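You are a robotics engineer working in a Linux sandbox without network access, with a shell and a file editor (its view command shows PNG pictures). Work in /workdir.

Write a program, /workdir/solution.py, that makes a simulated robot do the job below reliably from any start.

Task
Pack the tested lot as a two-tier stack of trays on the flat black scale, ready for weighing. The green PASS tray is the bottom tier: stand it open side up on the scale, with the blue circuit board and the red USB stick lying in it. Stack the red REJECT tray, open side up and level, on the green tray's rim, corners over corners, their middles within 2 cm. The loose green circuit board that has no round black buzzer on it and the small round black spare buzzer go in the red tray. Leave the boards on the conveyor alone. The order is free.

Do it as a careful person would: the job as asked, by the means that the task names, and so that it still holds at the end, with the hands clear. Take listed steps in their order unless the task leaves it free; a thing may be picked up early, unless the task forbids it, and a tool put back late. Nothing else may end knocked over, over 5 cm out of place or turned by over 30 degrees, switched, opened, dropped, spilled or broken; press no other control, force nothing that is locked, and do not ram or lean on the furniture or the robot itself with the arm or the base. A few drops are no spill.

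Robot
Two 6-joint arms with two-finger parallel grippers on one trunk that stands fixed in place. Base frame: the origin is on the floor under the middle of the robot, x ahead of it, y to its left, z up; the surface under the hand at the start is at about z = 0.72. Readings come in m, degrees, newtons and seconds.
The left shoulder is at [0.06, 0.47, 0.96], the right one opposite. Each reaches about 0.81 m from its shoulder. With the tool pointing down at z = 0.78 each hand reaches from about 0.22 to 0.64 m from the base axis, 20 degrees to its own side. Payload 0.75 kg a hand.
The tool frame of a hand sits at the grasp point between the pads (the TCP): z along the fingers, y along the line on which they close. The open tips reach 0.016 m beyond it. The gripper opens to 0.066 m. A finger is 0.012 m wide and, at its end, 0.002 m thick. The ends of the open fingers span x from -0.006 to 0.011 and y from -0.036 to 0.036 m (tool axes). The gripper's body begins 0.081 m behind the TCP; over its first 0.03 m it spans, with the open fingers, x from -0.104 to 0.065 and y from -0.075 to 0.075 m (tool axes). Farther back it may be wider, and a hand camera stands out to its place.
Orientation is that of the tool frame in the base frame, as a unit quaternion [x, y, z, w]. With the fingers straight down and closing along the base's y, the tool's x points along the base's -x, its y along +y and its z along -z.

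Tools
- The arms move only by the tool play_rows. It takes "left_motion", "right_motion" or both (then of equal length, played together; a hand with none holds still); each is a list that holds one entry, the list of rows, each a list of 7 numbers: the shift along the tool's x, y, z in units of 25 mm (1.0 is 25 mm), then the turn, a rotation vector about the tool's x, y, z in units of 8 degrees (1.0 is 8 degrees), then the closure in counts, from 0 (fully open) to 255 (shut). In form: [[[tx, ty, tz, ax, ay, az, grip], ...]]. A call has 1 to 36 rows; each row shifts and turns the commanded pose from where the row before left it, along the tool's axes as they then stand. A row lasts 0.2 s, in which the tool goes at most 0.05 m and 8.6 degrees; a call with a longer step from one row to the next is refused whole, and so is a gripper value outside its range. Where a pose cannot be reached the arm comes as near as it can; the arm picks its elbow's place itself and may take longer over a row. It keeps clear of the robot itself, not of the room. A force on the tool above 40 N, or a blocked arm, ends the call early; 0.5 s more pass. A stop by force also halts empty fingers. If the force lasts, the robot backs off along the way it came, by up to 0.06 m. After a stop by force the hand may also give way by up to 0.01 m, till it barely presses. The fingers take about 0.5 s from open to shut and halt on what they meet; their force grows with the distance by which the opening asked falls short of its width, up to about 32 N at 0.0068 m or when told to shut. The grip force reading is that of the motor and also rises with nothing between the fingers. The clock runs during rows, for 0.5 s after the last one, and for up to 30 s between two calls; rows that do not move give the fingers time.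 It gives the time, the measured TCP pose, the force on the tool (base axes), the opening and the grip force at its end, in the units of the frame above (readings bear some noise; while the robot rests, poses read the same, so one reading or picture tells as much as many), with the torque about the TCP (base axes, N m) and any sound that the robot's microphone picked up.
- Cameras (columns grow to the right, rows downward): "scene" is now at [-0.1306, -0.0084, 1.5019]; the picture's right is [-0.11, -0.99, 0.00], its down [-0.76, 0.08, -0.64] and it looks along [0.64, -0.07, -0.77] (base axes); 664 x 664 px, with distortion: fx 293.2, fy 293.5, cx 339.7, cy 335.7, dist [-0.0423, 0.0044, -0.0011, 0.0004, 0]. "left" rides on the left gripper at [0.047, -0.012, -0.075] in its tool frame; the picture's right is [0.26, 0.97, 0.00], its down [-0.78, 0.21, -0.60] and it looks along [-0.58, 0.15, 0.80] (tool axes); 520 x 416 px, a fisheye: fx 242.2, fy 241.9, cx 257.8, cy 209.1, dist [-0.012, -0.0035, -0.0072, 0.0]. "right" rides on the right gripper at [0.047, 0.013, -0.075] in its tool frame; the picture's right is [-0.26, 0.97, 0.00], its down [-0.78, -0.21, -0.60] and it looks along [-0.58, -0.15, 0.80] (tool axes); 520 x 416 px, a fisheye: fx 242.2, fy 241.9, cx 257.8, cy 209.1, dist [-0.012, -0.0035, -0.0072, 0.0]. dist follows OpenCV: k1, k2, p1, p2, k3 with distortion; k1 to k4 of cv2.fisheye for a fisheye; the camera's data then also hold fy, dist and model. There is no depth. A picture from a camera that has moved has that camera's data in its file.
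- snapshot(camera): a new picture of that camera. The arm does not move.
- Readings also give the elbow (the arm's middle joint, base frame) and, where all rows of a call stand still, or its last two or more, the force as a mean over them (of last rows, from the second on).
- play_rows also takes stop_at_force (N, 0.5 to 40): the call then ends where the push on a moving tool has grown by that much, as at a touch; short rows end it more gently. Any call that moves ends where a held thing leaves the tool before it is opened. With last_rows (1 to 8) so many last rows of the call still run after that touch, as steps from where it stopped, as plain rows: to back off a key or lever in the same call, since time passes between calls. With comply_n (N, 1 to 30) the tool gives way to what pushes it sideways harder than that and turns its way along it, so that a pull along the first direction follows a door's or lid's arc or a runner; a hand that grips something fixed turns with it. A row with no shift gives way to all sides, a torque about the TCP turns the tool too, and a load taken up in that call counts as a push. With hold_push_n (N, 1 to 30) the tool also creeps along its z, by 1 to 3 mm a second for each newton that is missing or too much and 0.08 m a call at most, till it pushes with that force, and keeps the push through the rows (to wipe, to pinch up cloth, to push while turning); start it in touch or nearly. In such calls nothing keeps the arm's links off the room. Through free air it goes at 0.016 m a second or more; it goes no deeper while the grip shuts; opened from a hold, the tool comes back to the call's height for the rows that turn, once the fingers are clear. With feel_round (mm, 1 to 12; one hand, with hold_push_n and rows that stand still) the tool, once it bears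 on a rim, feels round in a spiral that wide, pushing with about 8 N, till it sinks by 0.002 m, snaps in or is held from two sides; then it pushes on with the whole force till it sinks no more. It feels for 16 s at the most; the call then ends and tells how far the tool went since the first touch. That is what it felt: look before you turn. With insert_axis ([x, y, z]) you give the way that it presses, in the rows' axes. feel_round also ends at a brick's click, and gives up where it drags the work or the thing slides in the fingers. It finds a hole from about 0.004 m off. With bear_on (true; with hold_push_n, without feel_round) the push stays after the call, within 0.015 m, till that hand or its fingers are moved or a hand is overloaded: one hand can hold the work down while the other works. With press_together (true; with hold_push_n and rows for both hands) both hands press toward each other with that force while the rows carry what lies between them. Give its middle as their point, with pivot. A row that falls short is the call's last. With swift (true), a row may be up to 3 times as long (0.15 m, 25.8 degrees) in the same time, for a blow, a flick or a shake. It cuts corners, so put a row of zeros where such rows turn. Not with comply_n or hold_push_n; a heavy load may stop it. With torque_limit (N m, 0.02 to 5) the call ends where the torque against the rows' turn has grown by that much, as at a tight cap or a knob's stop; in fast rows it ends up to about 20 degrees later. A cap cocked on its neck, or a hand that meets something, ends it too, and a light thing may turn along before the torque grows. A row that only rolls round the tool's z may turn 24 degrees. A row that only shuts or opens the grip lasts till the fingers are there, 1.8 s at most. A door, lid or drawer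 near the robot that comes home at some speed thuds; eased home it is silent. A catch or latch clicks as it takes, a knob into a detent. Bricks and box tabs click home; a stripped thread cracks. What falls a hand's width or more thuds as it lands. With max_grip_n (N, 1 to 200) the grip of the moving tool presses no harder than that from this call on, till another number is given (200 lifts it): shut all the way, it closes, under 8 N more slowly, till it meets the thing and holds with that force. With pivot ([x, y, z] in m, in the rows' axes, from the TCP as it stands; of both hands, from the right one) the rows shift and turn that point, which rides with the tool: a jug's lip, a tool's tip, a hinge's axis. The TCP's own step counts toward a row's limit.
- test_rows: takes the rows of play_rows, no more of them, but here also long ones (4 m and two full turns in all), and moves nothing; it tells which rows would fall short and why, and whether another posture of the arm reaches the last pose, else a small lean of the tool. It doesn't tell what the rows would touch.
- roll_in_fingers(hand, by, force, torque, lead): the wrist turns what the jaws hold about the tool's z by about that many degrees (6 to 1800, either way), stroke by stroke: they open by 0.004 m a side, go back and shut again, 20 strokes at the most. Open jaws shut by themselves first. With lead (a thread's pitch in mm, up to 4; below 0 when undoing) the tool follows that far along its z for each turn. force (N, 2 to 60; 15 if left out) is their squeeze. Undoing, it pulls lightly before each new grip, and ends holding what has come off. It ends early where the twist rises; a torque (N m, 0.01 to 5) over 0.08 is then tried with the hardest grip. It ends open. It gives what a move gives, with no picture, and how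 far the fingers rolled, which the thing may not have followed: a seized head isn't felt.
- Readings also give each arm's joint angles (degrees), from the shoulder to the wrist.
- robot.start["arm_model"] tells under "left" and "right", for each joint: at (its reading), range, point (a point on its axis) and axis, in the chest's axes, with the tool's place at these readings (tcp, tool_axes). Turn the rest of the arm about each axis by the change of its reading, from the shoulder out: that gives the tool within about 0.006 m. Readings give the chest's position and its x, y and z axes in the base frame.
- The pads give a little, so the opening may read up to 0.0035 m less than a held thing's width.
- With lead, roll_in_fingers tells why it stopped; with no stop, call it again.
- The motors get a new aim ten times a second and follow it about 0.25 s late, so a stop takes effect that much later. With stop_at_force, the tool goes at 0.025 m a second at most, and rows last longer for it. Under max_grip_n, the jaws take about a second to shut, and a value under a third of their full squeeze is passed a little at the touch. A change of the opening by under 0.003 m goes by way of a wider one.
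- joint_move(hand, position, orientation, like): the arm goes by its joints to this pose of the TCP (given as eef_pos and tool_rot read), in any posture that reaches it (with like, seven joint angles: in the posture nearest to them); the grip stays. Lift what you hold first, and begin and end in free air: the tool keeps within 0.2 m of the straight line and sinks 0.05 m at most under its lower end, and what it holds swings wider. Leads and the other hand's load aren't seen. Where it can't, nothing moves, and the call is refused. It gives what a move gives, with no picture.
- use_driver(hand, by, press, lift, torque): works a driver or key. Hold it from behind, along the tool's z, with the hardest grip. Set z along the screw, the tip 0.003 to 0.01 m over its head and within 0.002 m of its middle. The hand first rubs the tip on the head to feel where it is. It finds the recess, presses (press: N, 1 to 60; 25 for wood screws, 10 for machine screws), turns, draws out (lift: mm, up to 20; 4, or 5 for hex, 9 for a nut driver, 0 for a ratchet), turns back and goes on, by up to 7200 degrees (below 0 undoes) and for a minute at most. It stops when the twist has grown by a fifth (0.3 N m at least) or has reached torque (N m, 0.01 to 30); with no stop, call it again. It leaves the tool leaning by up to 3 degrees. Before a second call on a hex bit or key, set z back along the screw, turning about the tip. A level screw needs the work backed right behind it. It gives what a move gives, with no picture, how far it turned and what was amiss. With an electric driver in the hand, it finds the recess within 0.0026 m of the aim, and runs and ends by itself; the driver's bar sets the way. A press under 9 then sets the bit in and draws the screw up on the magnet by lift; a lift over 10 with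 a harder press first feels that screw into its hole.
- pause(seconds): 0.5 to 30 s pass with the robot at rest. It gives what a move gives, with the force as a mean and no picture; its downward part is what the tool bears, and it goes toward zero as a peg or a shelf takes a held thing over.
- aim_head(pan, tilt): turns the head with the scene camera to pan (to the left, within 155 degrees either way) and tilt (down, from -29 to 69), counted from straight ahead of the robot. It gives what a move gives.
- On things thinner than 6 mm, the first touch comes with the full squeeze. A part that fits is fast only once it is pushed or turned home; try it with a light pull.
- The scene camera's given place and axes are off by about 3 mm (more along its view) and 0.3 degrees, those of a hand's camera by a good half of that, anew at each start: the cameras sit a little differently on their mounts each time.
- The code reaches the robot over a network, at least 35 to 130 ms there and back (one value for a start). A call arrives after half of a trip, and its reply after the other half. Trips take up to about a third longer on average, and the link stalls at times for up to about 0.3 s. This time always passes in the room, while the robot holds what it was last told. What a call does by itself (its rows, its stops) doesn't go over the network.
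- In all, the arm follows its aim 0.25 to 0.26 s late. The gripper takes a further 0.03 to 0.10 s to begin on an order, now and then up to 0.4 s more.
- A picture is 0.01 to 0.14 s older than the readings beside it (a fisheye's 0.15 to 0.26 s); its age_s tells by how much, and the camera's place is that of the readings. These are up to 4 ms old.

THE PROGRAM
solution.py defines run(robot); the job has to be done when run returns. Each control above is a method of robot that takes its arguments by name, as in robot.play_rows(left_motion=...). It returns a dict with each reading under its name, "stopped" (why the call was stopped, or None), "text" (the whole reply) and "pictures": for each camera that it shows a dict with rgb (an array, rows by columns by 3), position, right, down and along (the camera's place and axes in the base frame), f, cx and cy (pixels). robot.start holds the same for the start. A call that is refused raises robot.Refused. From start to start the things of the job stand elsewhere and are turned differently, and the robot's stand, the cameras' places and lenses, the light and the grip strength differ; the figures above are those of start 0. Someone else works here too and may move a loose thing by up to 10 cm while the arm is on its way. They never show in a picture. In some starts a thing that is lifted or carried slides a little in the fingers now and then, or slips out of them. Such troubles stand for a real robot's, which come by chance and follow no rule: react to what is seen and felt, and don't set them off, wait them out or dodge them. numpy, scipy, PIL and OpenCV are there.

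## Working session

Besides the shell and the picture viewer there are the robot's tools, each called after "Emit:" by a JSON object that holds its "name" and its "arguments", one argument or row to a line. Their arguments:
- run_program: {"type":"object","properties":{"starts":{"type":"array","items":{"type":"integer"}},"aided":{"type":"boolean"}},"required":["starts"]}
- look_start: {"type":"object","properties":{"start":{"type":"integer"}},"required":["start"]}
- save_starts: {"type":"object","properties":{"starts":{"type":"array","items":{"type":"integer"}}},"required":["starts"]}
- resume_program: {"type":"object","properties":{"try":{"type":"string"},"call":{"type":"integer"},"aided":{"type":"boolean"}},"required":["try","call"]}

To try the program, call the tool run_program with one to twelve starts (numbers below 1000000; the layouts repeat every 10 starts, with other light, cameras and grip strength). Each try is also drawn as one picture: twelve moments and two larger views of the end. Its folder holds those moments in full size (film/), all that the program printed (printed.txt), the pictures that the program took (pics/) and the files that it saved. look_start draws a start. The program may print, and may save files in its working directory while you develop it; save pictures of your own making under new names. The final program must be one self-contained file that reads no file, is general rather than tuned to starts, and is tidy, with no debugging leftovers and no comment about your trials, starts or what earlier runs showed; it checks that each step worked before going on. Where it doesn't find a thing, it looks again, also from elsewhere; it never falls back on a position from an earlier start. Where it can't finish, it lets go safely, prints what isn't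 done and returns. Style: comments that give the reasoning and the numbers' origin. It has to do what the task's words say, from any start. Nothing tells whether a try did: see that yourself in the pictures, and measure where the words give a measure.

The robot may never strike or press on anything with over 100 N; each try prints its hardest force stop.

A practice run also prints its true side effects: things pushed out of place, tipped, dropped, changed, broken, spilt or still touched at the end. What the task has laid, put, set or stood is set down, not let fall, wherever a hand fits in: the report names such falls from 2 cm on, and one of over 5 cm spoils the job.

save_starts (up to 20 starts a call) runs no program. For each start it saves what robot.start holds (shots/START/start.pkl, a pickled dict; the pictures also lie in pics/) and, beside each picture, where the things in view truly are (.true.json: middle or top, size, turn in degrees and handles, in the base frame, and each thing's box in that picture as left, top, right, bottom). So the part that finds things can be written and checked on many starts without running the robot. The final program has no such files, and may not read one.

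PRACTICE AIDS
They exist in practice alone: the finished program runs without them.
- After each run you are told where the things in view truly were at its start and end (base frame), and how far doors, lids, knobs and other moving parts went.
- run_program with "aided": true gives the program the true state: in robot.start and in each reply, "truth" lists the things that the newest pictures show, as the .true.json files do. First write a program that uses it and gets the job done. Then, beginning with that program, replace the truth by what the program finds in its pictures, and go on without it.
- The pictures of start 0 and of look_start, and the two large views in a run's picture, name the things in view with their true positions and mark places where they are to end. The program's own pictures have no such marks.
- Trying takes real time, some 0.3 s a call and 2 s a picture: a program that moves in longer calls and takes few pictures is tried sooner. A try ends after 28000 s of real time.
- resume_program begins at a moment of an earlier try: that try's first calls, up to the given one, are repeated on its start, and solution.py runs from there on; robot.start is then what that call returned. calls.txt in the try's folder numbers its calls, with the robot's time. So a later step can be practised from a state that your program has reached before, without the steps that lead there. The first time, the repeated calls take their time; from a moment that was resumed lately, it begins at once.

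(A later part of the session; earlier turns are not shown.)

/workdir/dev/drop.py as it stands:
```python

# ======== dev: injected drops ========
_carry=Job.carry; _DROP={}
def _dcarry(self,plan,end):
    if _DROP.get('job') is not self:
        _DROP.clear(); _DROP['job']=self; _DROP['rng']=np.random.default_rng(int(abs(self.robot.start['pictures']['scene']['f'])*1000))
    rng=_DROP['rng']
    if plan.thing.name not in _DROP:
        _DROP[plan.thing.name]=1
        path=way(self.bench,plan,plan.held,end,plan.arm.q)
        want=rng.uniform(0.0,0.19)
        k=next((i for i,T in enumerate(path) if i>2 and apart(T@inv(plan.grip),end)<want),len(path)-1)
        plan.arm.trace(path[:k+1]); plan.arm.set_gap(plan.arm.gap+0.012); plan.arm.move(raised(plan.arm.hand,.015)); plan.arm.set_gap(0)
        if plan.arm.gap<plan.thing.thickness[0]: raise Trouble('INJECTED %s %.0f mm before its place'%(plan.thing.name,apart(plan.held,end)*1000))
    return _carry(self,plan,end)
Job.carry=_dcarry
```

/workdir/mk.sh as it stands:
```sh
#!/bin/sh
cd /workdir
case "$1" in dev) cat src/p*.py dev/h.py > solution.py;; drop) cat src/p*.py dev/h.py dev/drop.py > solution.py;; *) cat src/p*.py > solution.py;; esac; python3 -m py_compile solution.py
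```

```bash
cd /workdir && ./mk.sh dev
```

```text
(no output)
```

Emit:
{"name": "run_program", "arguments": {
  "starts": [180,181,182,183,184,185,186,187,188,189],
  "aided": true
}}

```text
start 180: the program ran to its end; ended at 533 s after 292 calls; force stops 0; side effects: none; picture: runs/050_start180/film.png
truly, at the start (base frame, m): pass tray middle [0.38, 0.102, 0.737], turned -90.0 degrees; kitchen scale pan top [0.428, -0.098, 0.738], turned -90.0 degrees; circuit board middle [0.546, 0.141, 0.727], turned -89.0 degrees; pass tray top [0.38, 0.102, 0.723], turned -90.0 degrees; usb stick middle [0.474, -0.226, 0.724], turned 5.0 degrees; reject tray middle [0.378, -0.402, 0.737], turned -90.0 degrees; circuit board without a buzzer middle [0.337, 0.368, 0.726], turned -82.0 degrees; reject tray top [0.378, -0.402, 0.723], turned -90.0 degrees; spare buzzer middle [0.612, -0.239, 0.725], turned -11.0 degrees; kitchen scale tare button middle [0.324, -0.153, 0.739], slid to -0.0 (shut 0.0, open 0.002); kitchen scale middle [0.41, -0.098, 0.729], turned -90.0 degrees; black stop button middle [0.6, 0.33, 0.779], slid to -0.0 (shut 0.0, open 0.005); green start button middle [0.6, 0.39, 0.779], slid to -0.0 (shut 0.0, open 0.005); number five board carrier middle [0.63, -0.048, 0.733], turned 0.0 degrees; red emergency stop middle [0.695, 0.335, 0.799], slid to 0.0 (shut 0.0, open 0.008); left second amplifier lead middle [0.791, 0.133, 0.846]
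truly, at the end (base frame, m): pass tray middle [0.418, -0.102, 0.755], turned 90.0 degrees; kitchen scale pan top [0.428, -0.098, 0.738], turned -90.0 degrees; pass tray top [0.418, -0.102, 0.741], turned 90.0 degrees; reject tray middle [0.418, -0.101, 0.79], turned 90.0 degrees; circuit board without a buzzer middle [0.42, -0.081, 0.783], turned 0.0 degrees; reject tray top [0.418, -0.101, 0.776], turned 90.0 degrees; spare buzzer middle [0.433, -0.136, 0.782], turned -39.0 degrees; kitchen scale tare button middle [0.324, -0.153, 0.739], slid to -0.0 (shut 0.0, open 0.002); station selector middle [0.6, 0.455, 0.784], turned to 60.0 degrees (shut 0.0, open 120.0); green start button middle [0.6, 0.39, 0.779], slid to -0.0 (shut 0.0, open 0.005); speed dial middle [0.6, 0.525, 0.784], turned to 60.0 degrees (shut 0.0, open 120.0); black stop button middle [0.6, 0.33, 0.779], slid to -0.0 (shut 0.0, open 0.005); kitchen scale middle [0.41, -0.098, 0.729], turned -90.0 degrees; direction switch middle [0.6, 0.595, 0.784], turned to 90.0 degrees (shut 0.0, open 90.0)
truly, parts that move: kitchen scale tare button slides from 0 (shut) to 2 (open) mm: -0 at the start, -0 to -0 on the way, -0 at the end; black stop button slides from 0 (shut) to 5 (open) mm: -0 at the start, -0 to -0 on the way, -0 at the end; green start button slides from 0 (shut) to 5 (open) mm: -0 at the start, -0 to -0 on the way, -0 at the end; red emergency stop slides from 0 (shut) to 8 (open) mm: 0 at the start, 0 to 0 on the way, 0 at the end; station selector turns from 0 (shut) to 120 (open) degrees: 60 at the start, 60 to 60 on the way, 60 at the end; speed dial turns from 0 (shut) to 120 (open) degrees: 60 at the start, 60 to 60 on the way, 60 at the end; direction switch turns from 0 (shut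) to 90 (open) degrees: 90 at the start, 90 to 90 on the way, 90 at the end; right near clamp jaw slides from 0 (shut) to 60 (open) mm: 0.3 at the start, 0.3 to 0.3 on the way, 0.3 at the end
Trying again, as a move was stopped in row 10 (left hand): the held thing left the tool; the commanded pose is now the measured one.
Trying again, as a move was stopped in row 8 (left hand): the held thing left the tool; the commanded pose is now the measured one.

start 181: the program ran to its end; ended at 450 s after 274 calls; force stops 0; side effects: none; picture: runs/050_start181/film.png
truly, at the start (base frame, m): pass tray middle [0.354, 0.275, 0.737], turned -91.0 degrees; kitchen scale pan top [0.428, 0.056, 0.738], turned -90.0 degrees; circuit board middle [0.486, 0.192, 0.727], turned 86.0 degrees; pass tray top [0.354, 0.275, 0.723], turned -91.0 degrees; usb stick middle [0.46, -0.325, 0.724], turned -70.0 degrees; reject tray middle [0.35, -0.175, 0.737], turned -90.0 degrees; circuit board without a buzzer middle [0.341, 0.479, 0.726], turned 156.0 degrees; reject tray top [0.35, -0.175, 0.723], turned -90.0 degrees; spare buzzer middle [0.465, -0.251, 0.725], turned -47.0 degrees; kitchen scale tare button middle [0.324, 0.001, 0.739], slid to -0.0 (shut 0.0, open 0.002); black stop button middle [0.6, 0.33, 0.779], slid to -0.0 (shut 0.0, open 0.005); kitchen scale middle [0.41, 0.056, 0.729], turned -90.0 degrees; green start button middle [0.6, 0.39, 0.779], slid to -0.0 (shut 0.0, open 0.005); red emergency stop middle [0.695, 0.335, 0.799], slid to 0.0 (shut 0.0, open 0.008); station selector middle [0.6, 0.455, 0.784], turned to 60.0 degrees (shut 0.0, open 120.0); left switch lead middle [0.774, 0.267, 0.853]
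truly, at the end (base frame, m): pass tray middle [0.428, 0.05, 0.755], turned -89.0 degrees; kitchen scale pan top [0.428, 0.056, 0.738], turned -90.0 degrees; pass tray top [0.428, 0.05, 0.741], turned -89.0 degrees; reject tray middle [0.429, 0.051, 0.79], turned -90.0 degrees; circuit board without a buzzer middle [0.43, 0.068, 0.783], turned -179.0 degrees; reject tray top [0.429, 0.051, 0.776], turned -90.0 degrees; spare buzzer middle [0.419, 0.01, 0.782], turned -18.0 degrees; station selector middle [0.6, 0.455, 0.784], turned to 60.0 degrees (shut 0.0, open 120.0); green start button middle [0.6, 0.39, 0.779], slid to -0.0 (shut 0.0, open 0.005); speed dial middle [0.6, 0.525, 0.784], turned to 60.0 degrees (shut 0.0, open 120.0); black stop button middle [0.6, 0.33, 0.779], slid to -0.0 (shut 0.0, open 0.005); direction switch middle [0.6, 0.595, 0.784], turned to 90.0 degrees (shut 0.0, open 90.0)
truly, parts that move: kitchen scale tare button slides from 0 (shut) to 2 (open) mm: -0 at the start, -0 to -0 on the way, -0 at the end; black stop button slides from 0 (shut) to 5 (open) mm: -0 at the start, -0 to -0 on the way, -0 at the end; green start button slides from 0 (shut) to 5 (open) mm: -0 at the start, -0 to -0 on the way, -0 at the end; red emergency stop slides from 0 (shut) to 8 (open) mm: 0 at the start, 0 to 0 on the way, 0 at the end; station selector turns from 0 (shut) to 120 (open) degrees: 60 at the start, 60 to 60 on the way, 60 at the end; speed dial turns from 0 (shut) to 120 (open) degrees: 60 at the start, 60 to 60 on the way, 60 at the end; direction switch turns from 0 (shut) to 90 (open) degrees: 90 at the start, 90 to 90 on the way, 90 at the end; main switch turns from 0 (shut) to 90 (open) degrees: 90 at the start, 90 to 90 on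 the way, 90 at the end

start 182: the program ran to its end; ended at 417 s after 248 calls; force stops 0; side effects: none; picture: runs/050_start182/film.png
truly, at the start (base frame, m): pass tray middle [0.294, 0.134, 0.737], turned -89.0 degrees; kitchen scale pan top [0.378, -0.082, 0.738], turned -90.0 degrees; circuit board middle [0.457, 0.101, 0.727], turned 148.0 degrees; pass tray top [0.294, 0.134, 0.723], turned -89.0 degrees; usb stick middle [0.575, -0.283, 0.724], turned -105.0 degrees; reject tray middle [0.365, -0.406, 0.737], turned -90.0 degrees; circuit board without a buzzer middle [0.407, 0.346, 0.726], turned -90.0 degrees; reject tray top [0.365, -0.406, 0.723], turned -90.0 degrees; spare buzzer middle [0.565, -0.17, 0.725], turned -38.0 degrees; black stop button middle [0.55, 0.28, 0.779], slid to -0.0 (shut 0.0, open 0.005); kitchen scale middle [0.36, -0.082, 0.729], turned -90.0 degrees; kitchen scale tare button middle [0.274, -0.137, 0.739], slid to -0.0 (shut 0.0, open 0.002); number five board carrier middle [0.58, -0.032, 0.733], turned 0.0 degrees; green start button middle [0.55, 0.34, 0.779], slid to -0.0 (shut 0.0, open 0.005); red emergency stop middle [0.645, 0.285, 0.799], slid to 0.0 (shut 0.0, open 0.008); left switch lead middle [0.724, 0.217, 0.853]
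truly, at the end (base frame, m): pass tray middle [0.376, -0.085, 0.755], turned -90.0 degrees; kitchen scale pan top [0.378, -0.082, 0.738], turned -90.0 degrees; pass tray top [0.376, -0.085, 0.741], turned -90.0 degrees; reject tray middle [0.377, -0.083, 0.79], turned 90.0 degrees; circuit board without a buzzer middle [0.376, -0.061, 0.783], turned 179.0 degrees; reject tray top [0.377, -0.083, 0.776], turned 90.0 degrees; spare buzzer middle [0.39, -0.123, 0.782], turned -100.0 degrees; station selector middle [0.55, 0.405, 0.784], turned to 60.0 degrees (shut 0.0, open 120.0); speed dial middle [0.55, 0.475, 0.784], turned to 60.0 degrees (shut 0.0, open 120.0); direction switch middle [0.55, 0.545, 0.784], turned to 90.0 degrees (shut 0.0, open 90.0); kitchen scale tare button middle [0.274, -0.137, 0.739], slid to -0.0 (shut 0.0, open 0.002); green start button middle [0.55, 0.34, 0.779], slid to -0.0 (shut 0.0, open 0.005); black stop button middle [0.55, 0.28, 0.779], slid to -0.0 (shut 0.0, open 0.005); kitchen scale middle [0.36, -0.082, 0.729], turned -90.0 degrees; red emergency stop middle [0.645, 0.285, 0.799], slid to 0.0 (shut 0.0, open 0.008); blue spot switch middle [0.645, 0.615, 0.784], turned to 90.0 degrees (shut 0.0, open 90.0)
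truly, parts that move: black stop button slides from 0 (shut) to 5 (open) mm: -0 at the start, -0 to -0 on the way, -0 at the end; kitchen scale tare button slides from 0 (shut) to 2 (open) mm: -0 at the start, -0 to -0 on the way, -0 at the end; green start button slides from 0 (shut) to 5 (open) mm: -0 at the start, -0 to -0 on the way, -0 at the end; red emergency stop slides from 0 (shut) to 8 (open) mm: 0 at the start, 0 to 0 on the way, 0 at the end; speed dial turns from 0 (shut) to 120 (open) degrees: 60 at the start, 60 to 60 on the way, 60 at the end; station selector turns from 0 (shut) to 120 (open) degrees: 60 at the start, 60 to 60 on the way, 60 at the end; direction switch turns from 0 (shut) to 90 (open) degrees: 90 at the start, 90 to 90 on the way, 90 at the end; main switch turns from 0 (shut) to 90 (open) degrees: 90 at the start, 90 to 90 on the way, 90 at the end

start 183: the program ran to its end; ended at 408 s after 237 calls; force stops 0; side effects: none; picture: runs/050_start183/film.png
truly, at the start (base frame, m): pass tray middle [0.294, 0.219, 0.737], turned 76.0 degrees; kitchen scale pan top [0.378, 0.023, 0.738], turned -90.0 degrees; circuit board middle [0.45, 0.228, 0.727], turned 155.0 degrees; pass tray top [0.294, 0.219, 0.723], turned 76.0 degrees; usb stick middle [0.375, -0.301, 0.724], turned 65.0 degrees; reject tray middle [0.3, -0.158, 0.737], turned -90.0 degrees; circuit board without a buzzer middle [0.392, 0.421, 0.726], turned -134.0 degrees; reject tray top [0.3, -0.158, 0.723], turned -90.0 degrees; black stop button middle [0.55, 0.28, 0.779], slid to -0.0 (shut 0.0, open 0.005); kitchen scale tare button middle [0.274, -0.032, 0.739], slid to -0.0 (shut 0.0, open 0.002); green start button middle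 [0.55, 0.34, 0.779], slid to -0.0 (shut 0.0, open 0.005); kitchen scale middle [0.36, 0.023, 0.729], turned -90.0 degrees; station selector middle [0.55, 0.405, 0.784], turned to 60.0 degrees (shut 0.0, open 120.0); red emergency stop middle [0.645, 0.285, 0.799], slid to 0.0 (shut 0.0, open 0.008); number five board carrier middle [0.58, 0.073, 0.733], turned 0.0 degrees; speed dial middle [0.55, 0.475, 0.784], turned to 60.0 degrees (shut 0.0, open 120.0)
truly, at the end (base frame, m): pass tray middle [0.363, 0.022, 0.755], turned 87.0 degrees; kitchen scale pan top [0.378, 0.023, 0.738], turned -90.0 degrees; pass tray top [0.363, 0.022, 0.741], turned 87.0 degrees; reject tray middle [0.364, 0.022, 0.79], turned -92.0 degrees; circuit board without a buzzer middle [0.361, 0.042, 0.783], turned 177.0 degrees; reject tray top [0.364, 0.022, 0.776], turned -92.0 degrees; spare buzzer middle [0.35, -0.019, 0.782], turned 104.0 degrees; speed dial middle [0.55, 0.475, 0.784], turned to 60.0 degrees (shut 0.0, open 120.0); station selector middle [0.55, 0.405, 0.784], turned to 60.0 degrees (shut 0.0, open 120.0); direction switch middle [0.55, 0.545, 0.784], turned to 90.0 degrees (shut 0.0, open 90.0); green start button middle [0.55, 0.34, 0.779], slid to -0.0 (shut 0.0, open 0.005); black stop button middle [0.55, 0.28, 0.779], slid to -0.0 (shut 0.0, open 0.005); red emergency stop middle [0.645, 0.285, 0.799], slid to 0.0 (shut 0.0, open 0.008); kitchen scale tare button middle [0.274, -0.032, 0.739], slid to -0.0 (shut 0.0, open 0.002); blue spot switch middle [0.645, 0.615, 0.784], turned to 90.0 degrees (shut 0.0, open 90.0)
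truly, parts that move: black stop button slides from 0 (shut) to 5 (open) mm: -0 at the start, -0 to -0 on the way, -0 at the end; kitchen scale tare button slides from 0 (shut) to 2 (open) mm: -0 at the start, -0 to -0 on the way, -0 at the end; green start button slides from 0 (shut) to 5 (open) mm: -0 at the start, -0 to -0 on the way, -0 at the end; station selector turns from 0 (shut) to 120 (open) degrees: 60 at the start, 60 to 60 on the way, 60 at the end; red emergency stop slides from 0 (shut) to 8 (open) mm: 0 at the start, 0 to 0 on the way, 0 at the end; speed dial turns from 0 (shut) to 120 (open) degrees: 60 at the start, 60 to 60 on the way, 60 at the end; direction switch turns from 0 (shut) to 90 (open) degrees: 90 at the start, 90 to 90 on the way, 90 at the end; main switch turns from 0 (shut) to 90 (open) degrees: 90 at the start, 90 to 90 on the way, 90 at the end

start 184: the program ran to its end; ended at 393 s after 244 calls; force stops 0; side effects: none; picture: runs/050_start184/film.png
truly, at the start (base frame, m): pass tray middle [0.38, 0.154, 0.737], turned -90.0 degrees; kitchen scale pan top [0.428, -0.046, 0.738], turned -90.0 degrees; circuit board middle [0.495, 0.171, 0.727], turned 0.0 degrees; pass tray top [0.38, 0.154, 0.723], turned -90.0 degrees; usb stick middle [0.571, -0.342, 0.724], turned 155.0 degrees; reject tray middle [0.36, -0.314, 0.737], turned -90.0 degrees; circuit board without a buzzer middle [0.414, 0.321, 0.726], turned 144.0 degrees; reject tray top [0.36, -0.314, 0.723], turned -90.0 degrees; spare buzzer middle [0.55, -0.109, 0.725], turned -87.0 degrees; kitchen scale tare button middle [0.324, -0.101, 0.739], slid to -0.0 (shut 0.0, open 0.002); kitchen scale middle [0.41, -0.046, 0.729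], turned -90.0 degrees; black stop button middle [0.6, 0.33, 0.779], slid to -0.0 (shut 0.0, open 0.005); green start button middle [0.6, 0.39, 0.779], slid to -0.0 (shut 0.0, open 0.005); number five board carrier middle [0.63, 0.004, 0.733], turned 0.0 degrees; red emergency stop middle [0.695, 0.335, 0.799], slid to 0.0 (shut 0.0, open 0.008); station selector middle [0.6, 0.455, 0.784], turned to 60.0 degrees (shut 0.0, open 120.0)
truly, at the end (base frame, m): pass tray middle [0.413, -0.047, 0.755], turned -90.0 degrees; kitchen scale pan top [0.428, -0.046, 0.738], turned -90.0 degrees; pass tray top [0.413, -0.047, 0.741], turned -90.0 degrees; reject tray middle [0.415, -0.045, 0.79], turned -90.0 degrees; circuit board without a buzzer middle [0.416, -0.025, 0.783], turned -180.0 degrees; reject tray top [0.415, -0.045, 0.776], turned -90.0 degrees; spare buzzer middle [0.43, -0.085, 0.782], turned -178.0 degrees; station selector middle [0.6, 0.455, 0.784], turned to 60.0 degrees (shut 0.0, open 120.0); green start button middle [0.6, 0.39, 0.779], slid to -0.0 (shut 0.0, open 0.005); kitchen scale tare button middle [0.324, -0.101, 0.739], slid to -0.0 (shut 0.0, open 0.002); speed dial middle [0.6, 0.525, 0.784], turned to 60.0 degrees (shut 0.0, open 120.0); black stop button middle [0.6, 0.33, 0.779], slid to -0.0 (shut 0.0, open 0.005); kitchen scale middle [0.41, -0.046, 0.729], turned -90.0 degrees
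truly, parts that move: kitchen scale tare button slides from 0 (shut) to 2 (open) mm: -0 at the start, -0 to -0 on the way, -0 at the end; black stop button slides from 0 (shut) to 5 (open) mm: -0 at the start, -0 to -0 on the way, -0 at the end; green start button slides from 0 (shut) to 5 (open) mm: -0 at the start, -0 to -0 on the way, -0 at the end; red emergency stop slides from 0 (shut) to 8 (open) mm: 0 at the start, 0 to 0 on the way, 0 at the end; station selector turns from 0 (shut) to 120 (open) degrees: 60 at the start, 60 to 60 on the way, 60 at the end; speed dial turns from 0 (shut) to 120 (open) degrees: 60 at the start, 60 to 60 on the way, 60 at the end; direction switch turns from 0 (shut) to 90 (open) degrees: 90 at the start, 90 to 90 on the way, 90 at the end; right near clamp jaw slides from 0 (shut) to 60 (open) mm: 0.3 at the start, 0.3 to 0.3 on the way, 0.3 at the end

start 185: the program ran to its end; ended at 430 s after 244 calls; force stops 0; side effects: none; picture: runs/050_start185/film.png
truly, at the start (base frame, m): pass tray middle [0.304, 0.098, 0.737], turned -175.0 degrees; kitchen scale pan top [0.378, -0.09, 0.738], turned -90.0 degrees; circuit board middle [0.526, 0.157, 0.727], turned 90.0 degrees; pass tray top [0.304, 0.098, 0.723], turned -175.0 degrees; usb stick middle [0.496, -0.336, 0.724], turned -40.0 degrees; reject tray middle [0.331, -0.336, 0.737], turned -90.0 degrees; circuit board without a buzzer middle [0.305, 0.235, 0.726], turned -52.0 degrees; reject tray top [0.331, -0.336, 0.723], turned -90.0 degrees; spare buzzer middle [0.45, -0.24, 0.725], turned 177.0 degrees; kitchen scale tare button middle [0.274, -0.145, 0.739], slid to -0.0 (shut 0.0, open 0.002); kitchen scale middle [0.36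, -0.09, 0.729], turned -90.0 degrees; number five board carrier middle [0.58, -0.04, 0.733], turned 0.0 degrees; right switch lead middle [0.724, -0.233, 0.853]; right cylinder cable middle [0.732, -0.191, 0.851]; black stop button middle [0.55, 0.33, 0.779], slid to -0.0 (shut 0.0, open 0.005); right fibre loop middle [0.74, -0.29, 0.829]
truly, at the end (base frame, m): pass tray middle [0.371, -0.083, 0.755], turned 90.0 degrees; kitchen scale pan top [0.378, -0.09, 0.738], turned -90.0 degrees; pass tray top [0.371, -0.083, 0.741], turned 90.0 degrees; reject tray middle [0.373, -0.084, 0.79], turned 90.0 degrees; circuit board without a buzzer middle [0.374, -0.063, 0.783], turned 0.0 degrees; reject tray top [0.373, -0.084, 0.776], turned 90.0 degrees; spare buzzer middle [0.357, -0.121, 0.782], turned -145.0 degrees; station selector middle [0.55, 0.455, 0.784], turned to 60.0 degrees (shut 0.0, open 120.0); kitchen scale tare button middle [0.274, -0.145, 0.739], slid to -0.0 (shut 0.0, open 0.002); green start button middle [0.55, 0.39, 0.779], slid to -0.0 (shut 0.0, open 0.005); speed dial middle [0.55, 0.525, 0.784], turned to 60.0 degrees (shut 0.0, open 120.0); black stop button middle [0.55, 0.33, 0.779], slid to -0.0 (shut 0.0, open 0.005); direction switch middle [0.55, 0.595, 0.784], turned to 90.0 degrees (shut 0.0, open 90.0); kitchen scale middle [0.36, -0.09, 0.729], turned -90.0 degrees; main switch middle [0.55, 0.665, 0.784], turned to 90.0 degrees (shut 0.0, open 90.0); red emergency stop middle [0.645, 0.335, 0.799], slid to 0.0 (shut 0.0, open 0.008)
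truly, parts that move: kitchen scale tare button slides from 0 (shut) to 2 (open) mm: -0 at the start, -0 to -0 on the way, -0 at the end; black stop button slides from 0 (shut) to 5 (open) mm: -0 at the start, -0 to -0 on the way, -0 at the end; station selector turns from 0 (shut) to 120 (open) degrees: 60 at the start, 60 to 60 on the way, 60 at the end; green start button slides from 0 (shut) to 5 (open) mm: -0 at the start, -0 to -0 on the way, -0 at the end; speed dial turns from 0 (shut) to 120 (open) degrees: 60 at the start, 60 to 60 on the way, 60 at the end; direction switch turns from 0 (shut) to 90 (open) degrees: 90 at the start, 90 to 90 on the way, 90 at the end; main switch turns from 0 (shut) to 90 (open) degrees: 90 at the start, 90 to 90 on the way, 90 at the end; right near clamp jaw slides from 0 (shut) to 60 (open) mm: 0.3 at the start, 0.3 to 0.3 on the way, 0.3 at the end
Trying again, as a move was stopped in row 9 (left hand): the held thing left the tool; the commanded pose is now the measured one.

start 186: the program ran to its end; ended at 398 s after 212 calls; force stops 0; side effects: none; picture: runs/050_start186/film.png
truly, at the start (base frame, m): pass tray middle [0.383, 0.231, 0.737], turned 100.0 degrees; kitchen scale pan top [0.428, 0.041, 0.738], turned -90.0 degrees; circuit board middle [0.546, 0.221, 0.727], turned 145.0 degrees; pass tray top [0.383, 0.231, 0.723], turned 100.0 degrees; usb stick middle [0.52, -0.351, 0.724], turned -8.0 degrees; reject tray middle [0.377, -0.272, 0.737], turned -90.0 degrees; circuit board without a buzzer middle [0.473, 0.396, 0.726], turned -7.0 degrees; reject tray top [0.377, -0.272, 0.723], turned -90.0 degrees; spare buzzer middle [0.526, -0.144, 0.725], turned 100.0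 degrees; kitchen scale tare button middle [0.324, -0.014, 0.739], slid to -0.0 (shut 0.0, open 0.002); kitchen scale middle [0.41, 0.041, 0.729], turned -90.0 degrees; black stop button middle [0.6, 0.33, 0.779], slid to -0.0 (shut 0.0, open 0.005); number five board carrier middle [0.63, 0.091, 0.733], turned 0.0 degrees; green start button middle [0.6, 0.39, 0.779], slid to -0.0 (shut 0.0, open 0.005); red emergency stop middle [0.695, 0.335, 0.799], slid to 0.0 (shut 0.0, open 0.008); station selector middle [0.6, 0.455, 0.784], turned to 60.0 degrees (shut 0.0, open 120.0)
truly, at the end (base frame, m): pass tray middle [0.421, 0.037, 0.755], turned 90.0 degrees; kitchen scale pan top [0.428, 0.041, 0.738], turned -90.0 degrees; pass tray top [0.421, 0.037, 0.741], turned 90.0 degrees; reject tray middle [0.421, 0.038, 0.79], turned -89.0 degrees; circuit board without a buzzer middle [0.422, 0.059, 0.783], turned 1.0 degrees; reject tray top [0.421, 0.038, 0.776], turned -89.0 degrees; spare buzzer middle [0.41, 0.001, 0.782], turned 131.0 degrees; station selector middle [0.6, 0.455, 0.784], turned to 60.0 degrees (shut 0.0, open 120.0); green start button middle [0.6, 0.39, 0.779], slid to -0.0 (shut 0.0, open 0.005); speed dial middle [0.6, 0.525, 0.784], turned to 60.0 degrees (shut 0.0, open 120.0); black stop button middle [0.6, 0.33, 0.779], slid to -0.0 (shut 0.0, open 0.005); direction switch middle [0.6, 0.595, 0.784], turned to 90.0 degrees (shut 0.0, open 90.0); kitchen scale tare button middle [0.324, -0.014, 0.739], slid to -0.0 (shut 0.0, open 0.002); red emergency stop middle [0.695, 0.335, 0.799], slid to 0.0 (shut 0.0, open 0.008)
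truly, parts that move: kitchen scale tare button slides from 0 (shut) to 2 (open) mm: -0 at the start, -0 to -0 on the way, -0 at the end; black stop button slides from 0 (shut) to 5 (open) mm: -0 at the start, -0 to -0 on the way, -0 at the end; green start button slides from 0 (shut) to 5 (open) mm: -0 at the start, -0 to -0 on the way, -0 at the end; red emergency stop slides from 0 (shut) to 8 (open) mm: 0 at the start, 0 to 0 on the way, 0 at the end; station selector turns from 0 (shut) to 120 (open) degrees: 60 at the start, 60 to 60 on the way, 60 at the end; speed dial turns from 0 (shut) to 120 (open) degrees: 60 at the start, 60 to 60 on the way, 60 at the end; direction switch turns from 0 (shut) to 90 (open) degrees: 90 at the start, 90 to 90 on the way, 90 at the end; main switch turns from 0 (shut) to 90 (open) degrees: 90 at the start, 90 to 90 on the way, 90 at the end

start 187: the program ran to its end; ended at 480 s after 272 calls; force stops 1, the hardest at 40 N; side effects: none; picture: runs/050_start187/film.png
truly, at the start (base frame, m): pass tray middle [0.363, 0.213, 0.737], turned -174.0 degrees; kitchen scale pan top [0.378, -0.116, 0.738], turned -90.0 degrees; circuit board middle [0.468, 0.099, 0.727], turned 90.0 degrees; pass tray top [0.363, 0.213, 0.723], turned -174.0 degrees; usb stick middle [0.514, -0.249, 0.724], turned -29.0 degrees; reject tray middle [0.346, -0.367, 0.737], turned -90.0 degrees; circuit board without a buzzer middle [0.368, 0.357, 0.726], turned 174.0 degrees; reject tray top [0.346, -0.367, 0.723], turned -90.0 degrees; spare buzzer middle [0.462, -0.26, 0.725], turned 29.0 degrees; kitchen scale tare button middle [0.274, -0.171, 0.739], slid to -0.0 (shut 0.0, open 0.002); kitchen scale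 middle [0.36, -0.116, 0.729], turned -90.0 degrees; black stop button middle [0.55, 0.28, 0.779], slid to -0.0 (shut 0.0, open 0.005); green start button middle [0.55, 0.34, 0.779], slid to -0.0 (shut 0.0, open 0.005); number five board carrier middle [0.58, -0.066, 0.733], turned 0.0 degrees; red emergency stop middle [0.645, 0.285, 0.799], slid to 0.0 (shut 0.0, open 0.008); station selector middle [0.55, 0.405, 0.784], turned to 60.0 degrees (shut 0.0, open 120.0)
truly, at the end (base frame, m): pass tray middle [0.368, -0.125, 0.755], turned 90.0 degrees; kitchen scale pan top [0.378, -0.116, 0.738], turned -90.0 degrees; pass tray top [0.368, -0.125, 0.741], turned 90.0 degrees; reject tray middle [0.369, -0.124, 0.79], turned 90.0 degrees; circuit board without a buzzer middle [0.368, -0.106, 0.783], turned -179.0 degrees; reject tray top [0.369, -0.124, 0.776], turned 90.0 degrees; spare buzzer middle [0.36, -0.164, 0.782], turned 61.0 degrees; station selector middle [0.55, 0.405, 0.784], turned to 60.0 degrees (shut 0.0, open 120.0); speed dial middle [0.55, 0.475, 0.784], turned to 60.0 degrees (shut 0.0, open 120.0); kitchen scale tare button middle [0.274, -0.171, 0.739], slid to -0.0 (shut 0.0, open 0.002); green start button middle [0.55, 0.34, 0.779], slid to -0.0 (shut 0.0, open 0.005); direction switch middle [0.55, 0.545, 0.784], turned to 90.0 degrees (shut 0.0, open 90.0); black stop button middle [0.55, 0.28, 0.779], slid to -0.0 (shut 0.0, open 0.005); kitchen scale middle [0.36, -0.116, 0.729], turned -90.0 degrees; red emergency stop middle [0.645, 0.285, 0.799], slid to 0.0 (shut 0.0, open 0.008); blue spot switch middle [0.645, 0.615, 0.784], turned to 90.0 degrees (shut 0.0, open 90.0)
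truly, parts that move: kitchen scale tare button slides from 0 (shut) to 2 (open) mm: -0 at the start, -0 to -0 on the way, -0 at the end; black stop button slides from 0 (shut) to 5 (open) mm: -0 at the start, -0 to -0 on the way, -0 at the end; green start button slides from 0 (shut) to 5 (open) mm: -0 at the start, -0 to -0 on the way, -0 at the end; red emergency stop slides from 0 (shut) to 8 (open) mm: 0 at the start, 0 to 0 on the way, 0 at the end; station selector turns from 0 (shut) to 120 (open) degrees: 60 at the start, 60 to 60 on the way, 60 at the end; speed dial turns from 0 (shut) to 120 (open) degrees: 60 at the start, 60 to 60 on the way, 60 at the end; direction switch turns from 0 (shut) to 90 (open) degrees: 90 at the start, 90 to 90 on the way, 90 at the end; right near clamp jaw slides from 0 (shut) to 60 (open) mm: 0.3 at the start, 0.3 to 0.3 on the way, 0.3 at the end
Trying again, as a move was stopped in row 1 (right hand): the force on the tool passed its limit at 40 N (the readings are from after the stop); the commanded pose is now the measured one.
Trying again, as a move was stopped in row 13 (right hand): the held thing left the tool; the commanded pose is now the measured one.

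start 188: the program ran to its end; ended at 403 s after 234 calls; force stops 0; side effects: none; picture: runs/050_start188/film.png
truly, at the start (base frame, m): pass tray middle [0.298, 0.158, 0.737], turned 100.0 degrees; kitchen scale pan top [0.407, -0.05, 0.738], turned -90.0 degrees; circuit board middle [0.483, 0.155, 0.727], turned 113.0 degrees; pass tray top [0.298, 0.158, 0.723], turned 100.0 degrees; usb stick middle [0.465, -0.292, 0.724], turned -174.0 degrees; reject tray middle [0.299, -0.365, 0.737], turned -90.0 degrees; circuit board without a buzzer middle [0.455, 0.359, 0.726], turned -85.0 degrees; reject tray top [0.299, -0.365, 0.723], turned -90.0 degrees; kitchen scale tare button middle [0.303, -0.105, 0.739], slid to -0.0 (shut 0.0, open 0.002); kitchen scale middle [0.389, -0.05, 0.729], turned -90.0 degrees; black stop button middle [0.55, 0.28, 0.779], slid to -0.0 (shut 0.0, open 0.005); green start button middle [0.55, 0.34, 0.779], slid to -0.0 (shut 0.0, open 0.005); red emergency stop middle [0.645, 0.285, 0.799], slid to 0.0 (shut 0.0, open 0.008); right switch lead middle [0.724, -0.283, 0.853]; right cylinder cable middle [0.732, -0.241, 0.851]; station selector middle [0.55, 0.405, 0.784], turned to 60.0 degrees (shut 0.0, open 120.0)
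truly, at the end (base frame, m): pass tray middle [0.392, -0.045, 0.755], turned 89.0 degrees; kitchen scale pan top [0.407, -0.05, 0.738], turned -90.0 degrees; pass tray top [0.392, -0.045, 0.741], turned 89.0 degrees; reject tray middle [0.391, -0.046, 0.79], turned 89.0 degrees; circuit board without a buzzer middle [0.393, -0.063, 0.783], turned 179.0 degrees; reject tray top [0.391, -0.046, 0.776], turned 89.0 degrees; spare buzzer middle [0.382, -0.006, 0.782], turned -130.0 degrees; station selector middle [0.55, 0.405, 0.784], turned to 60.0 degrees (shut 0.0, open 120.0); speed dial middle [0.55, 0.475, 0.784], turned to 60.0 degrees (shut 0.0, open 120.0); green start button middle [0.55, 0.34, 0.779], slid to -0.0 (shut 0.0, open 0.005); direction switch middle [0.55, 0.545, 0.784], turned to 90.0 degrees (shut 0.0, open 90.0); black stop button middle [0.55, 0.28, 0.779], slid to -0.0 (shut 0.0, open 0.005); main switch middle [0.55, 0.615, 0.784], turned to 90.0 degrees (shut 0.0, open 90.0); kitchen scale tare button middle [0.303, -0.105, 0.739], slid to -0.0 (shut 0.0, open 0.002); red emergency stop middle [0.645, 0.285, 0.799], slid to 0.0 (shut 0.0, open 0.008); kitchen scale middle [0.389, -0.05, 0.729], turned -90.0 degrees
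truly, parts that move: kitchen scale tare button slides from 0 (shut) to 2 (open) mm: -0 at the start, -0 to -0 on the way, -0 at the end; black stop button slides from 0 (shut) to 5 (open) mm: -0 at the start, -0 to -0 on the way, -0 at the end; green start button slides from 0 (shut) to 5 (open) mm: -0 at the start, -0 to -0 on the way, -0 at the end; red emergency stop slides from 0 (shut) to 8 (open) mm: 0 at the start, 0 to 0 on the way, 0 at the end; station selector turns from 0 (shut) to 120 (open) degrees: 60 at the start, 60 to 60 on the way, 60 at the end; speed dial turns from 0 (shut) to 120 (open) degrees: 60 at the start, 60 to 60 on the way, 60 at the end; direction switch turns from 0 (shut) to 90 (open) degrees: 90 at the start, 90 to 90 on the way, 90 at the end; main switch turns from 0 (shut) to 90 (open) degrees: 90 at the start, 90 to 90 on the way, 90 at the end

start 189: the program ran to its end; ended at 376 s after 211 calls; force stops 0; side effects: none; picture: runs/050_start189/film.png
truly, at the start (base frame, m): pass tray middle [0.347, 0.221, 0.737], turned -107.0 degrees; kitchen scale pan top [0.395, 0.0, 0.738], turned -90.0 degrees; circuit board middle [0.597, 0.196, 0.727], turned -129.0 degrees; pass tray top [0.347, 0.221, 0.723], turned -107.0 degrees; usb stick middle [0.568, -0.347, 0.724], turned 168.0 degrees; reject tray middle [0.36, -0.296, 0.737], turned -90.0 degrees; circuit board without a buzzer middle [0.477, 0.331, 0.726], turned 7.0 degrees; reject tray top [0.36, -0.296, 0.723], turned -90.0 degrees; spare buzzer middle [0.401, -0.111, 0.725], turned 0.0 degrees; kitchen scale tare button middle [0.291, -0.055, 0.739], slid to -0.0 (shut 0.0, open 0.002); kitchen scale middle [0.377, 0.0, 0.729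], turned -90.0 degrees; number five board carrier middle [0.597, 0.05, 0.733], turned 0.0 degrees; black stop button middle [0.6, 0.33, 0.779], slid to -0.0 (shut 0.0, open 0.005); green start button middle [0.6, 0.39, 0.779], slid to -0.0 (shut 0.0, open 0.005); red emergency stop middle [0.695, 0.335, 0.799], slid to 0.0 (shut 0.0, open 0.008); right cylinder cable middle [0.782, -0.191, 0.851]
truly, at the end (base frame, m): pass tray middle [0.392, -0.004, 0.755], turned -90.0 degrees; kitchen scale pan top [0.395, 0.0, 0.738], turned -90.0 degrees; pass tray top [0.392, -0.004, 0.741], turned -90.0 degrees; reject tray middle [0.391, -0.004, 0.79], turned -90.0 degrees; circuit board without a buzzer middle [0.391, 0.016, 0.783], turned -1.0 degrees; reject tray top [0.391, -0.004, 0.776], turned -90.0 degrees; spare buzzer middle [0.405, -0.042, 0.782], turned -15.0 degrees; station selector middle [0.6, 0.455, 0.784], turned to 60.0 degrees (shut 0.0, open 120.0); green start button middle [0.6, 0.39, 0.779], slid to -0.0 (shut 0.0, open 0.005); speed dial middle [0.6, 0.525, 0.784], turned to 60.0 degrees (shut 0.0, open 120.0); black stop button middle [0.6, 0.33, 0.779], slid to -0.0 (shut 0.0, open 0.005); kitchen scale tare button middle [0.291, -0.055, 0.739], slid to -0.0 (shut 0.0, open 0.002); red emergency stop middle [0.695, 0.335, 0.799], slid to 0.0 (shut 0.0, open 0.008)
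truly, parts that move: kitchen scale tare button slides from 0 (shut) to 2 (open) mm: -0 at the start, -0 to -0 on the way, -0 at the end; black stop button slides from 0 (shut) to 5 (open) mm: -0 at the start, -0 to -0 on the way, -0 at the end; green start button slides from 0 (shut) to 5 (open) mm: -0 at the start, -0 to -0 on the way, -0 at the end; red emergency stop slides from 0 (shut) to 8 (open) mm: 0 at the start, 0 to 0 on the way, 0 at the end; station selector turns from 0 (shut) to 120 (open) degrees: 60 at the start, 60 to 60 on the way, 60 at the end; speed dial turns from 0 (shut) to 120 (open) degrees: 60 at the start, 60 to 60 on the way, 60 at the end; direction switch turns from 0 (shut) to 90 (open) degrees: 90 at the start, 90 to 90 on the way, 90 at the end; main switch turns from 0 (shut) to 90 (open) degrees: 90 at the start, 90 to 90 on the way, 90 at the end
```

```bash
cd /workdir && cp dev/final_v4.py solution.py && for s in 180 185 187; do echo "== $s"; grep -n -B7 -A4 "STOPPED" runs/050_start$s/log.txt | grep -v survey | cut -c1-190; done; grep -h END runs/050_start18*/log.txt | cut -c1-330
```

```text
== 180
4-[14] TRUE MOVE pass tray [ 3. 84.  0.] tilt 0
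5-[14]   refit green tray 0.42 27 [-9.  24.8 29.  -0.4  0.  -0.6] err None
6-[18] see right green tray True  0.94 1.00 [0.4 0.6] err [ 6.1 11.5  0.  -0.3  0. ] shift [ 4.2 11.1 -3.3] [-0.9 -3.4  2.9]
7-[18] PLAN green tray left lean -21 [-78.5  -8.5  29. ] spot [12.  0.]
8-[23] see left green tray True  0.90 1.00 [0.5 0.6] err [ 6.1 11.5  0.  -0.3  0. ] shift [6.4 7.4 1.7] [-1.5 -1.   2.7]
9-[28]   refit green tray 0.53 40 [13.9 -1.  30.3  0.1  0.6 -0.3] err [ 8.2 12.8 -0.3 -0.4  0.8]
10-[32] picked green tray gap 2.1
11:[33] STOPPED stopped in row 10 (left hand): the held thing left the tool; the commanded pose is now the measured one
12-[33] TROUBLE a move was stopped in row 10 (left hand): the held thing left the tool; the commanded pose is now the measured one
14-[42] SOUGHT green tray None [ 9.1 12.1  1.8 -0.3  0.2] true tilt 0 z [0.72, 0.755]
15-[42] PLAN green tray left lean 21 [-78.5  -2.9  31.2] spot [12.  0.]
--
89-[226] PLAN green board left lean -21 [18.5 24.3 21. ] spot [-23.   0.]
90-[228] see left red tray True  0.96 1.00 [0.8 0.6] err [ 6.2  3.8 -0.   0.5  0. ] shift [4.3 1.3 3.5] [-2.3  0.7  3.1]
91-[228] see left buzzer True  0.80 1.00 [2.7 2.6] err [ 7.6  2.5 -4.8  9.5  0. ]
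92-[231] see left green board True  0.77 1.00 [2. 2.] err [-0.1 -0.1  5.8 -0.5  0. ]
93-[233]   refit green board 0.92 78 [ 1.7  1.2 -1.1 -0.7  1.9 -0.1] err [ 1.7  1.1  4.8 -0.6  2. ]
94-[243] touch left over 1.0 hand-goal [ 1.8 -1.2  0.9 -0.3 -0.6 -0.3] deficits [ 0.5  0.1 -0.2 -0.5  0.4  0.1  2.2  4.5]
95-[244] picked green board gap 4.7
96:[245] STOPPED stopped in row 8 (left hand): the held thing left the tool; the commanded pose is now the measured one
97-[245] TROUBLE a move was stopped in row 8 (left hand): the held thing left the tool; the commanded pose is now the measured one
98-[251]   refit red tray 1.00 108 [ 0.1  0.  -0.   0.   0.   0.1] err [ 6.2  3.8 -0.   0.6  0. ]
99-[251] stands True [0]
== 185
76-[180] PLAN green board left lean 14 [10.3 24.1 22.7] spot [-23.   0.]
77-[182] see left red tray True  0.88 1.00 [0.5 0.7] err [ 1.5 -6.4 -0.   0.   0. ] shift [ 4.6 -2.2 -0.7] [ 2.6 -0.9 -0.7]
78-[182] see left buzzer True  0.85 1.00 [2.8 2.6] err [ 0.9 -8.4 -4.8 -5.   0. ]
79-[185] see left green board True  0.47 0.73 [1.3 0.9] err [ 9.1 -2.7 -2.6  2.   0. ]
80-[187]   refit green board 0.88 68 [-0.4  0.4 -0.2  1.4 -2.7  0.3] err [ 8.7 -2.3 -2.7  2.3  3. ]
81-[196] touch left over 3.4 hand-goal [ 1.1 -2.   3.8 -0.7 -0.1 -0.4] deficits [-0.  -0.1  0.6  0.6  0.2  2.1  4.4]
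82-[197] picked green board gap 4.5
83:[198] STOPPED stopped in row 9 (left hand): the held thing left the tool; the commanded pose is now the measured one
84-[198] TROUBLE a move was stopped in row 9 (left hand): the held thing left the tool; the commanded pose is now the measured one
85-[204]   refit red tray 1.00 108 [ 0.  0.  0.  0.  0. -0.] err [ 1.6 -6.4 -0.   0.   0. ]
86-[204] stands True [0]
== 187
8-[28] LAID green tray None seat  true [  4.   6.  46. -90.] tilt 2
10-[31] PLAN USB stick right lean -0 [-3.  0. 16.] spot [ 44. -12.]
11-[33] see right green tray True  0.91 1.00 [0.5 0.6] err [ 3.7  5.  -0.   0.3  0. ] shift [4.  4.6 1. ] [ 0.1  0.1 -0.1]
12-[36] see right USB stick True  0.81 1.00 [2.6 2.9] err [-1.2  7.3 -2.7 -0.5  0. ]
13-[38]   refit USB stick 0.85 51 [ 1.6 -0.9 -1.2 -0.2 -0.  -0. ] err [ 0.5  6.4 -3.9 -0.6  0.2]
14-[47] touch right over 4.7 hand-goal [ 3.9  0.6  4.6  0.  -0.6  0.5] deficits [ 1.2  0.6  0.6 -0.7  0.8  3.2]
15:[48] STOPPED stopped in row 1 (right hand): the force on the tool passed its limit at 40 N (the readings are from after the stop); the commanded pose is now the measured one
16-[48] TROUBLE a move was stopped in row 1 (right hand): the force on the tool passed its limit at 40 N (the readings are from after the stop); the commanded pose is now the measured one
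17-[54] touch right over 0.7 hand-goal [ 6.8  2.7  1.   0.5 -1.4  0.2] deficits [ 1.3  5.2  8.7 12.7]
19-[62] SOUGHT USB stick None [-0.6  7.9  0.  -0.2  0. ] true tilt 0 z [0.72, 0.729]
--
48-[136] PLAN red tray right lean -0 [78.5 -3.  29. ] spot [0. 0.]
49-[139] see right red tray True  0.95 1.00 [0.6 0.6] err [ 3.2  1.   0.  -0.1  0. ] shift [2.7 0.5 1.1] [ 0.2 -0.1 -0.4]
50-[143]   refit red tray 1.00 78 [ 0.  -0.4 -0.6  0.1 -0.1  0. ] err [ 3.2  0.6 -0.6 -0.1  0.1]
51-[147] picked red tray gap 2.5
52-[149] see left green tray True  0.87 1.00 [0.5 0.9] err [ 3.9  5.3 -0.   0.6  0. ] shift [4.3 8.1 2.1] [-1.3  1.8  1.4]
53-[149] see left blue board True  0.73 0.99 [1.6 2.3] err [ 4.   5.   2.2 -0.2  0. ]
54-[149] see left USB stick True  0.93 1.00 [2.8 2.8] err [-2.9  3.9 -1.1  0.4  0. ]
55:[150] STOPPED stopped in row 13 (right hand): the held thing left the tool; the commanded pose is now the measured one
56-[150] TROUBLE a move was stopped in row 13 (right hand): the held thing left the tool; the commanded pose is now the measured one
58-[160] SOUGHT red tray None [ 3.1  1.6  0.2 -0.6  0.2] true tilt 0 z [0.72, 0.755]
59-[160] PLAN red tray right lean -0 [78.5  3.  29. ] spot [0. 0.]
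[292] END cpu 34 t 533.0 | buzzer [-35. -15.   4.  51.] tilt 0 | green tray [  8.  -4.  18. -90.] tilt 0 | USB stick [-40.  19.   4. -89.] tilt 0 | blue board [25.  1.  4.  0.] tilt 0 | red tray [ 1.  0. 35.  0.] tilt 0 | green board [20. -2.  4.  0.] tilt 0
[274] END cpu 26 t 449.6 | buzzer [ 41. -10.   4.  72.] tilt 0 | green tray [ 18.  -6.  18. -89.] tilt 0 | USB stick [36.  -1.6  4.  85. ] tilt 0 | blue board [-21.   -2.6   3.    0. ] tilt 5 | red tray [-1.  1. 35. -1.] tilt 0 | green board [-17.   1.   4.   1.] tilt 0
[248] END cpu 25 t 417.3 | buzzer [-40. -13.   4. -10.] tilt 0 | green tray [ 16.  -3.  18. -90.] tilt 0 | USB stick [ 40.  -8.   4. -89.] tilt 0 | blue board [-20.  -1.   4.  -0.] tilt 0 | red tray [-2.  1. 35.  0.] tilt 0 | green board [22.  1.  4. -1.] tilt 0
[237] END cpu 25 t 408.1 | buzzer [ 41.5 -12.6   4.   16. ] tilt 0 | green tray [ 3. -1. 18. 87.] tilt 0 | USB stick [-43.1  20.8   4.  -89. ] tilt 0 | blue board [19.1 -1.   4.   0. ] tilt 0 | red tray [ 0.1 -1.  35.   1. ] tilt 0 | green board [-19.9  -3.7   4.   -1. ] tilt 0
[244] END cpu 25 t 392.4 | buzzer [ 40.  15.   4. -88.] tilt 0 | green tray [  3.  -1.  18. -90.] tilt 0 | USB stick [42.  8.  4. 89.] tilt 0 | blue board [-19.  -1.   4.   0.] tilt 0 | red tray [-2.  2. 35.  0.] tilt 0 | green board [-20.   1.   4.   0.] tilt 0
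[244] END cpu 30 t 429.7 | buzzer [-37.  16.   4. -55.] tilt 0 | green tray [ 11.   7.  18. -90.] tilt 0 | USB stick [-42.   9.   4. -90.] tilt 0 | blue board [15.  1.  4. -1.] tilt 0 | red tray [-1. -2. 35.  0.] tilt 0 | green board [21. -1.  4.  0.] tilt 0
[212] END cpu 26 t 397.6 | buzzer [ 36.8 -11.6   4.   40. ] tilt 0 | green tray [ 11.  -4.  18. -90.] tilt 0 | USB stick [-40.  -7.   4. -89.] tilt 0 | blue board [22. -4.  4.  1.] tilt 0 | red tray [ 1.  0. 35.  1.] tilt 0 | green board [-21.    1.4   4.    0. ] tilt 0
[272] END cpu 37 t 479.6 | buzzer [-40.   9.   4. -29.] tilt 0 | green tray [  8.  -9.  18. -90.] tilt 0 | USB stick [-43.   3.   4. -90.] tilt 0 | blue board [23. -1.  4.  0.] tilt 0 | red tray [ 1. -1. 35.  0.] tilt 0 | green board [18.  1.  4.  1.] tilt 0
[234] END cpu 25 t 402.7 | buzzer [ 39.8   9.7   4.  -39. ] tilt 0 | green tray [ 3.  5. 18. 89.] tilt 0 | USB stick [-42.   -2.7   4.  -90. ] tilt 0 | blue board [21.  -1.6  4.   0. ] tilt 0 | red tray [-1.  1. 35.  0.] tilt 0 | green board [-17.   -2.3   4.    0. ] tilt 0
[211] END cpu 24 t 375.9 | buzzer [38. 14.  4. 75.] tilt 0 | green tray [ 15.  -4.  18. -90.] tilt 0 | USB stick [43.  4.  4. 90.] tilt 0 | blue board [-20.   3.   4.  -1.] tilt 0 | red tray [ 0. -1. 35.  0.] tilt 0 | green board [-20.   0.   4.  -1.] tilt 0
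```

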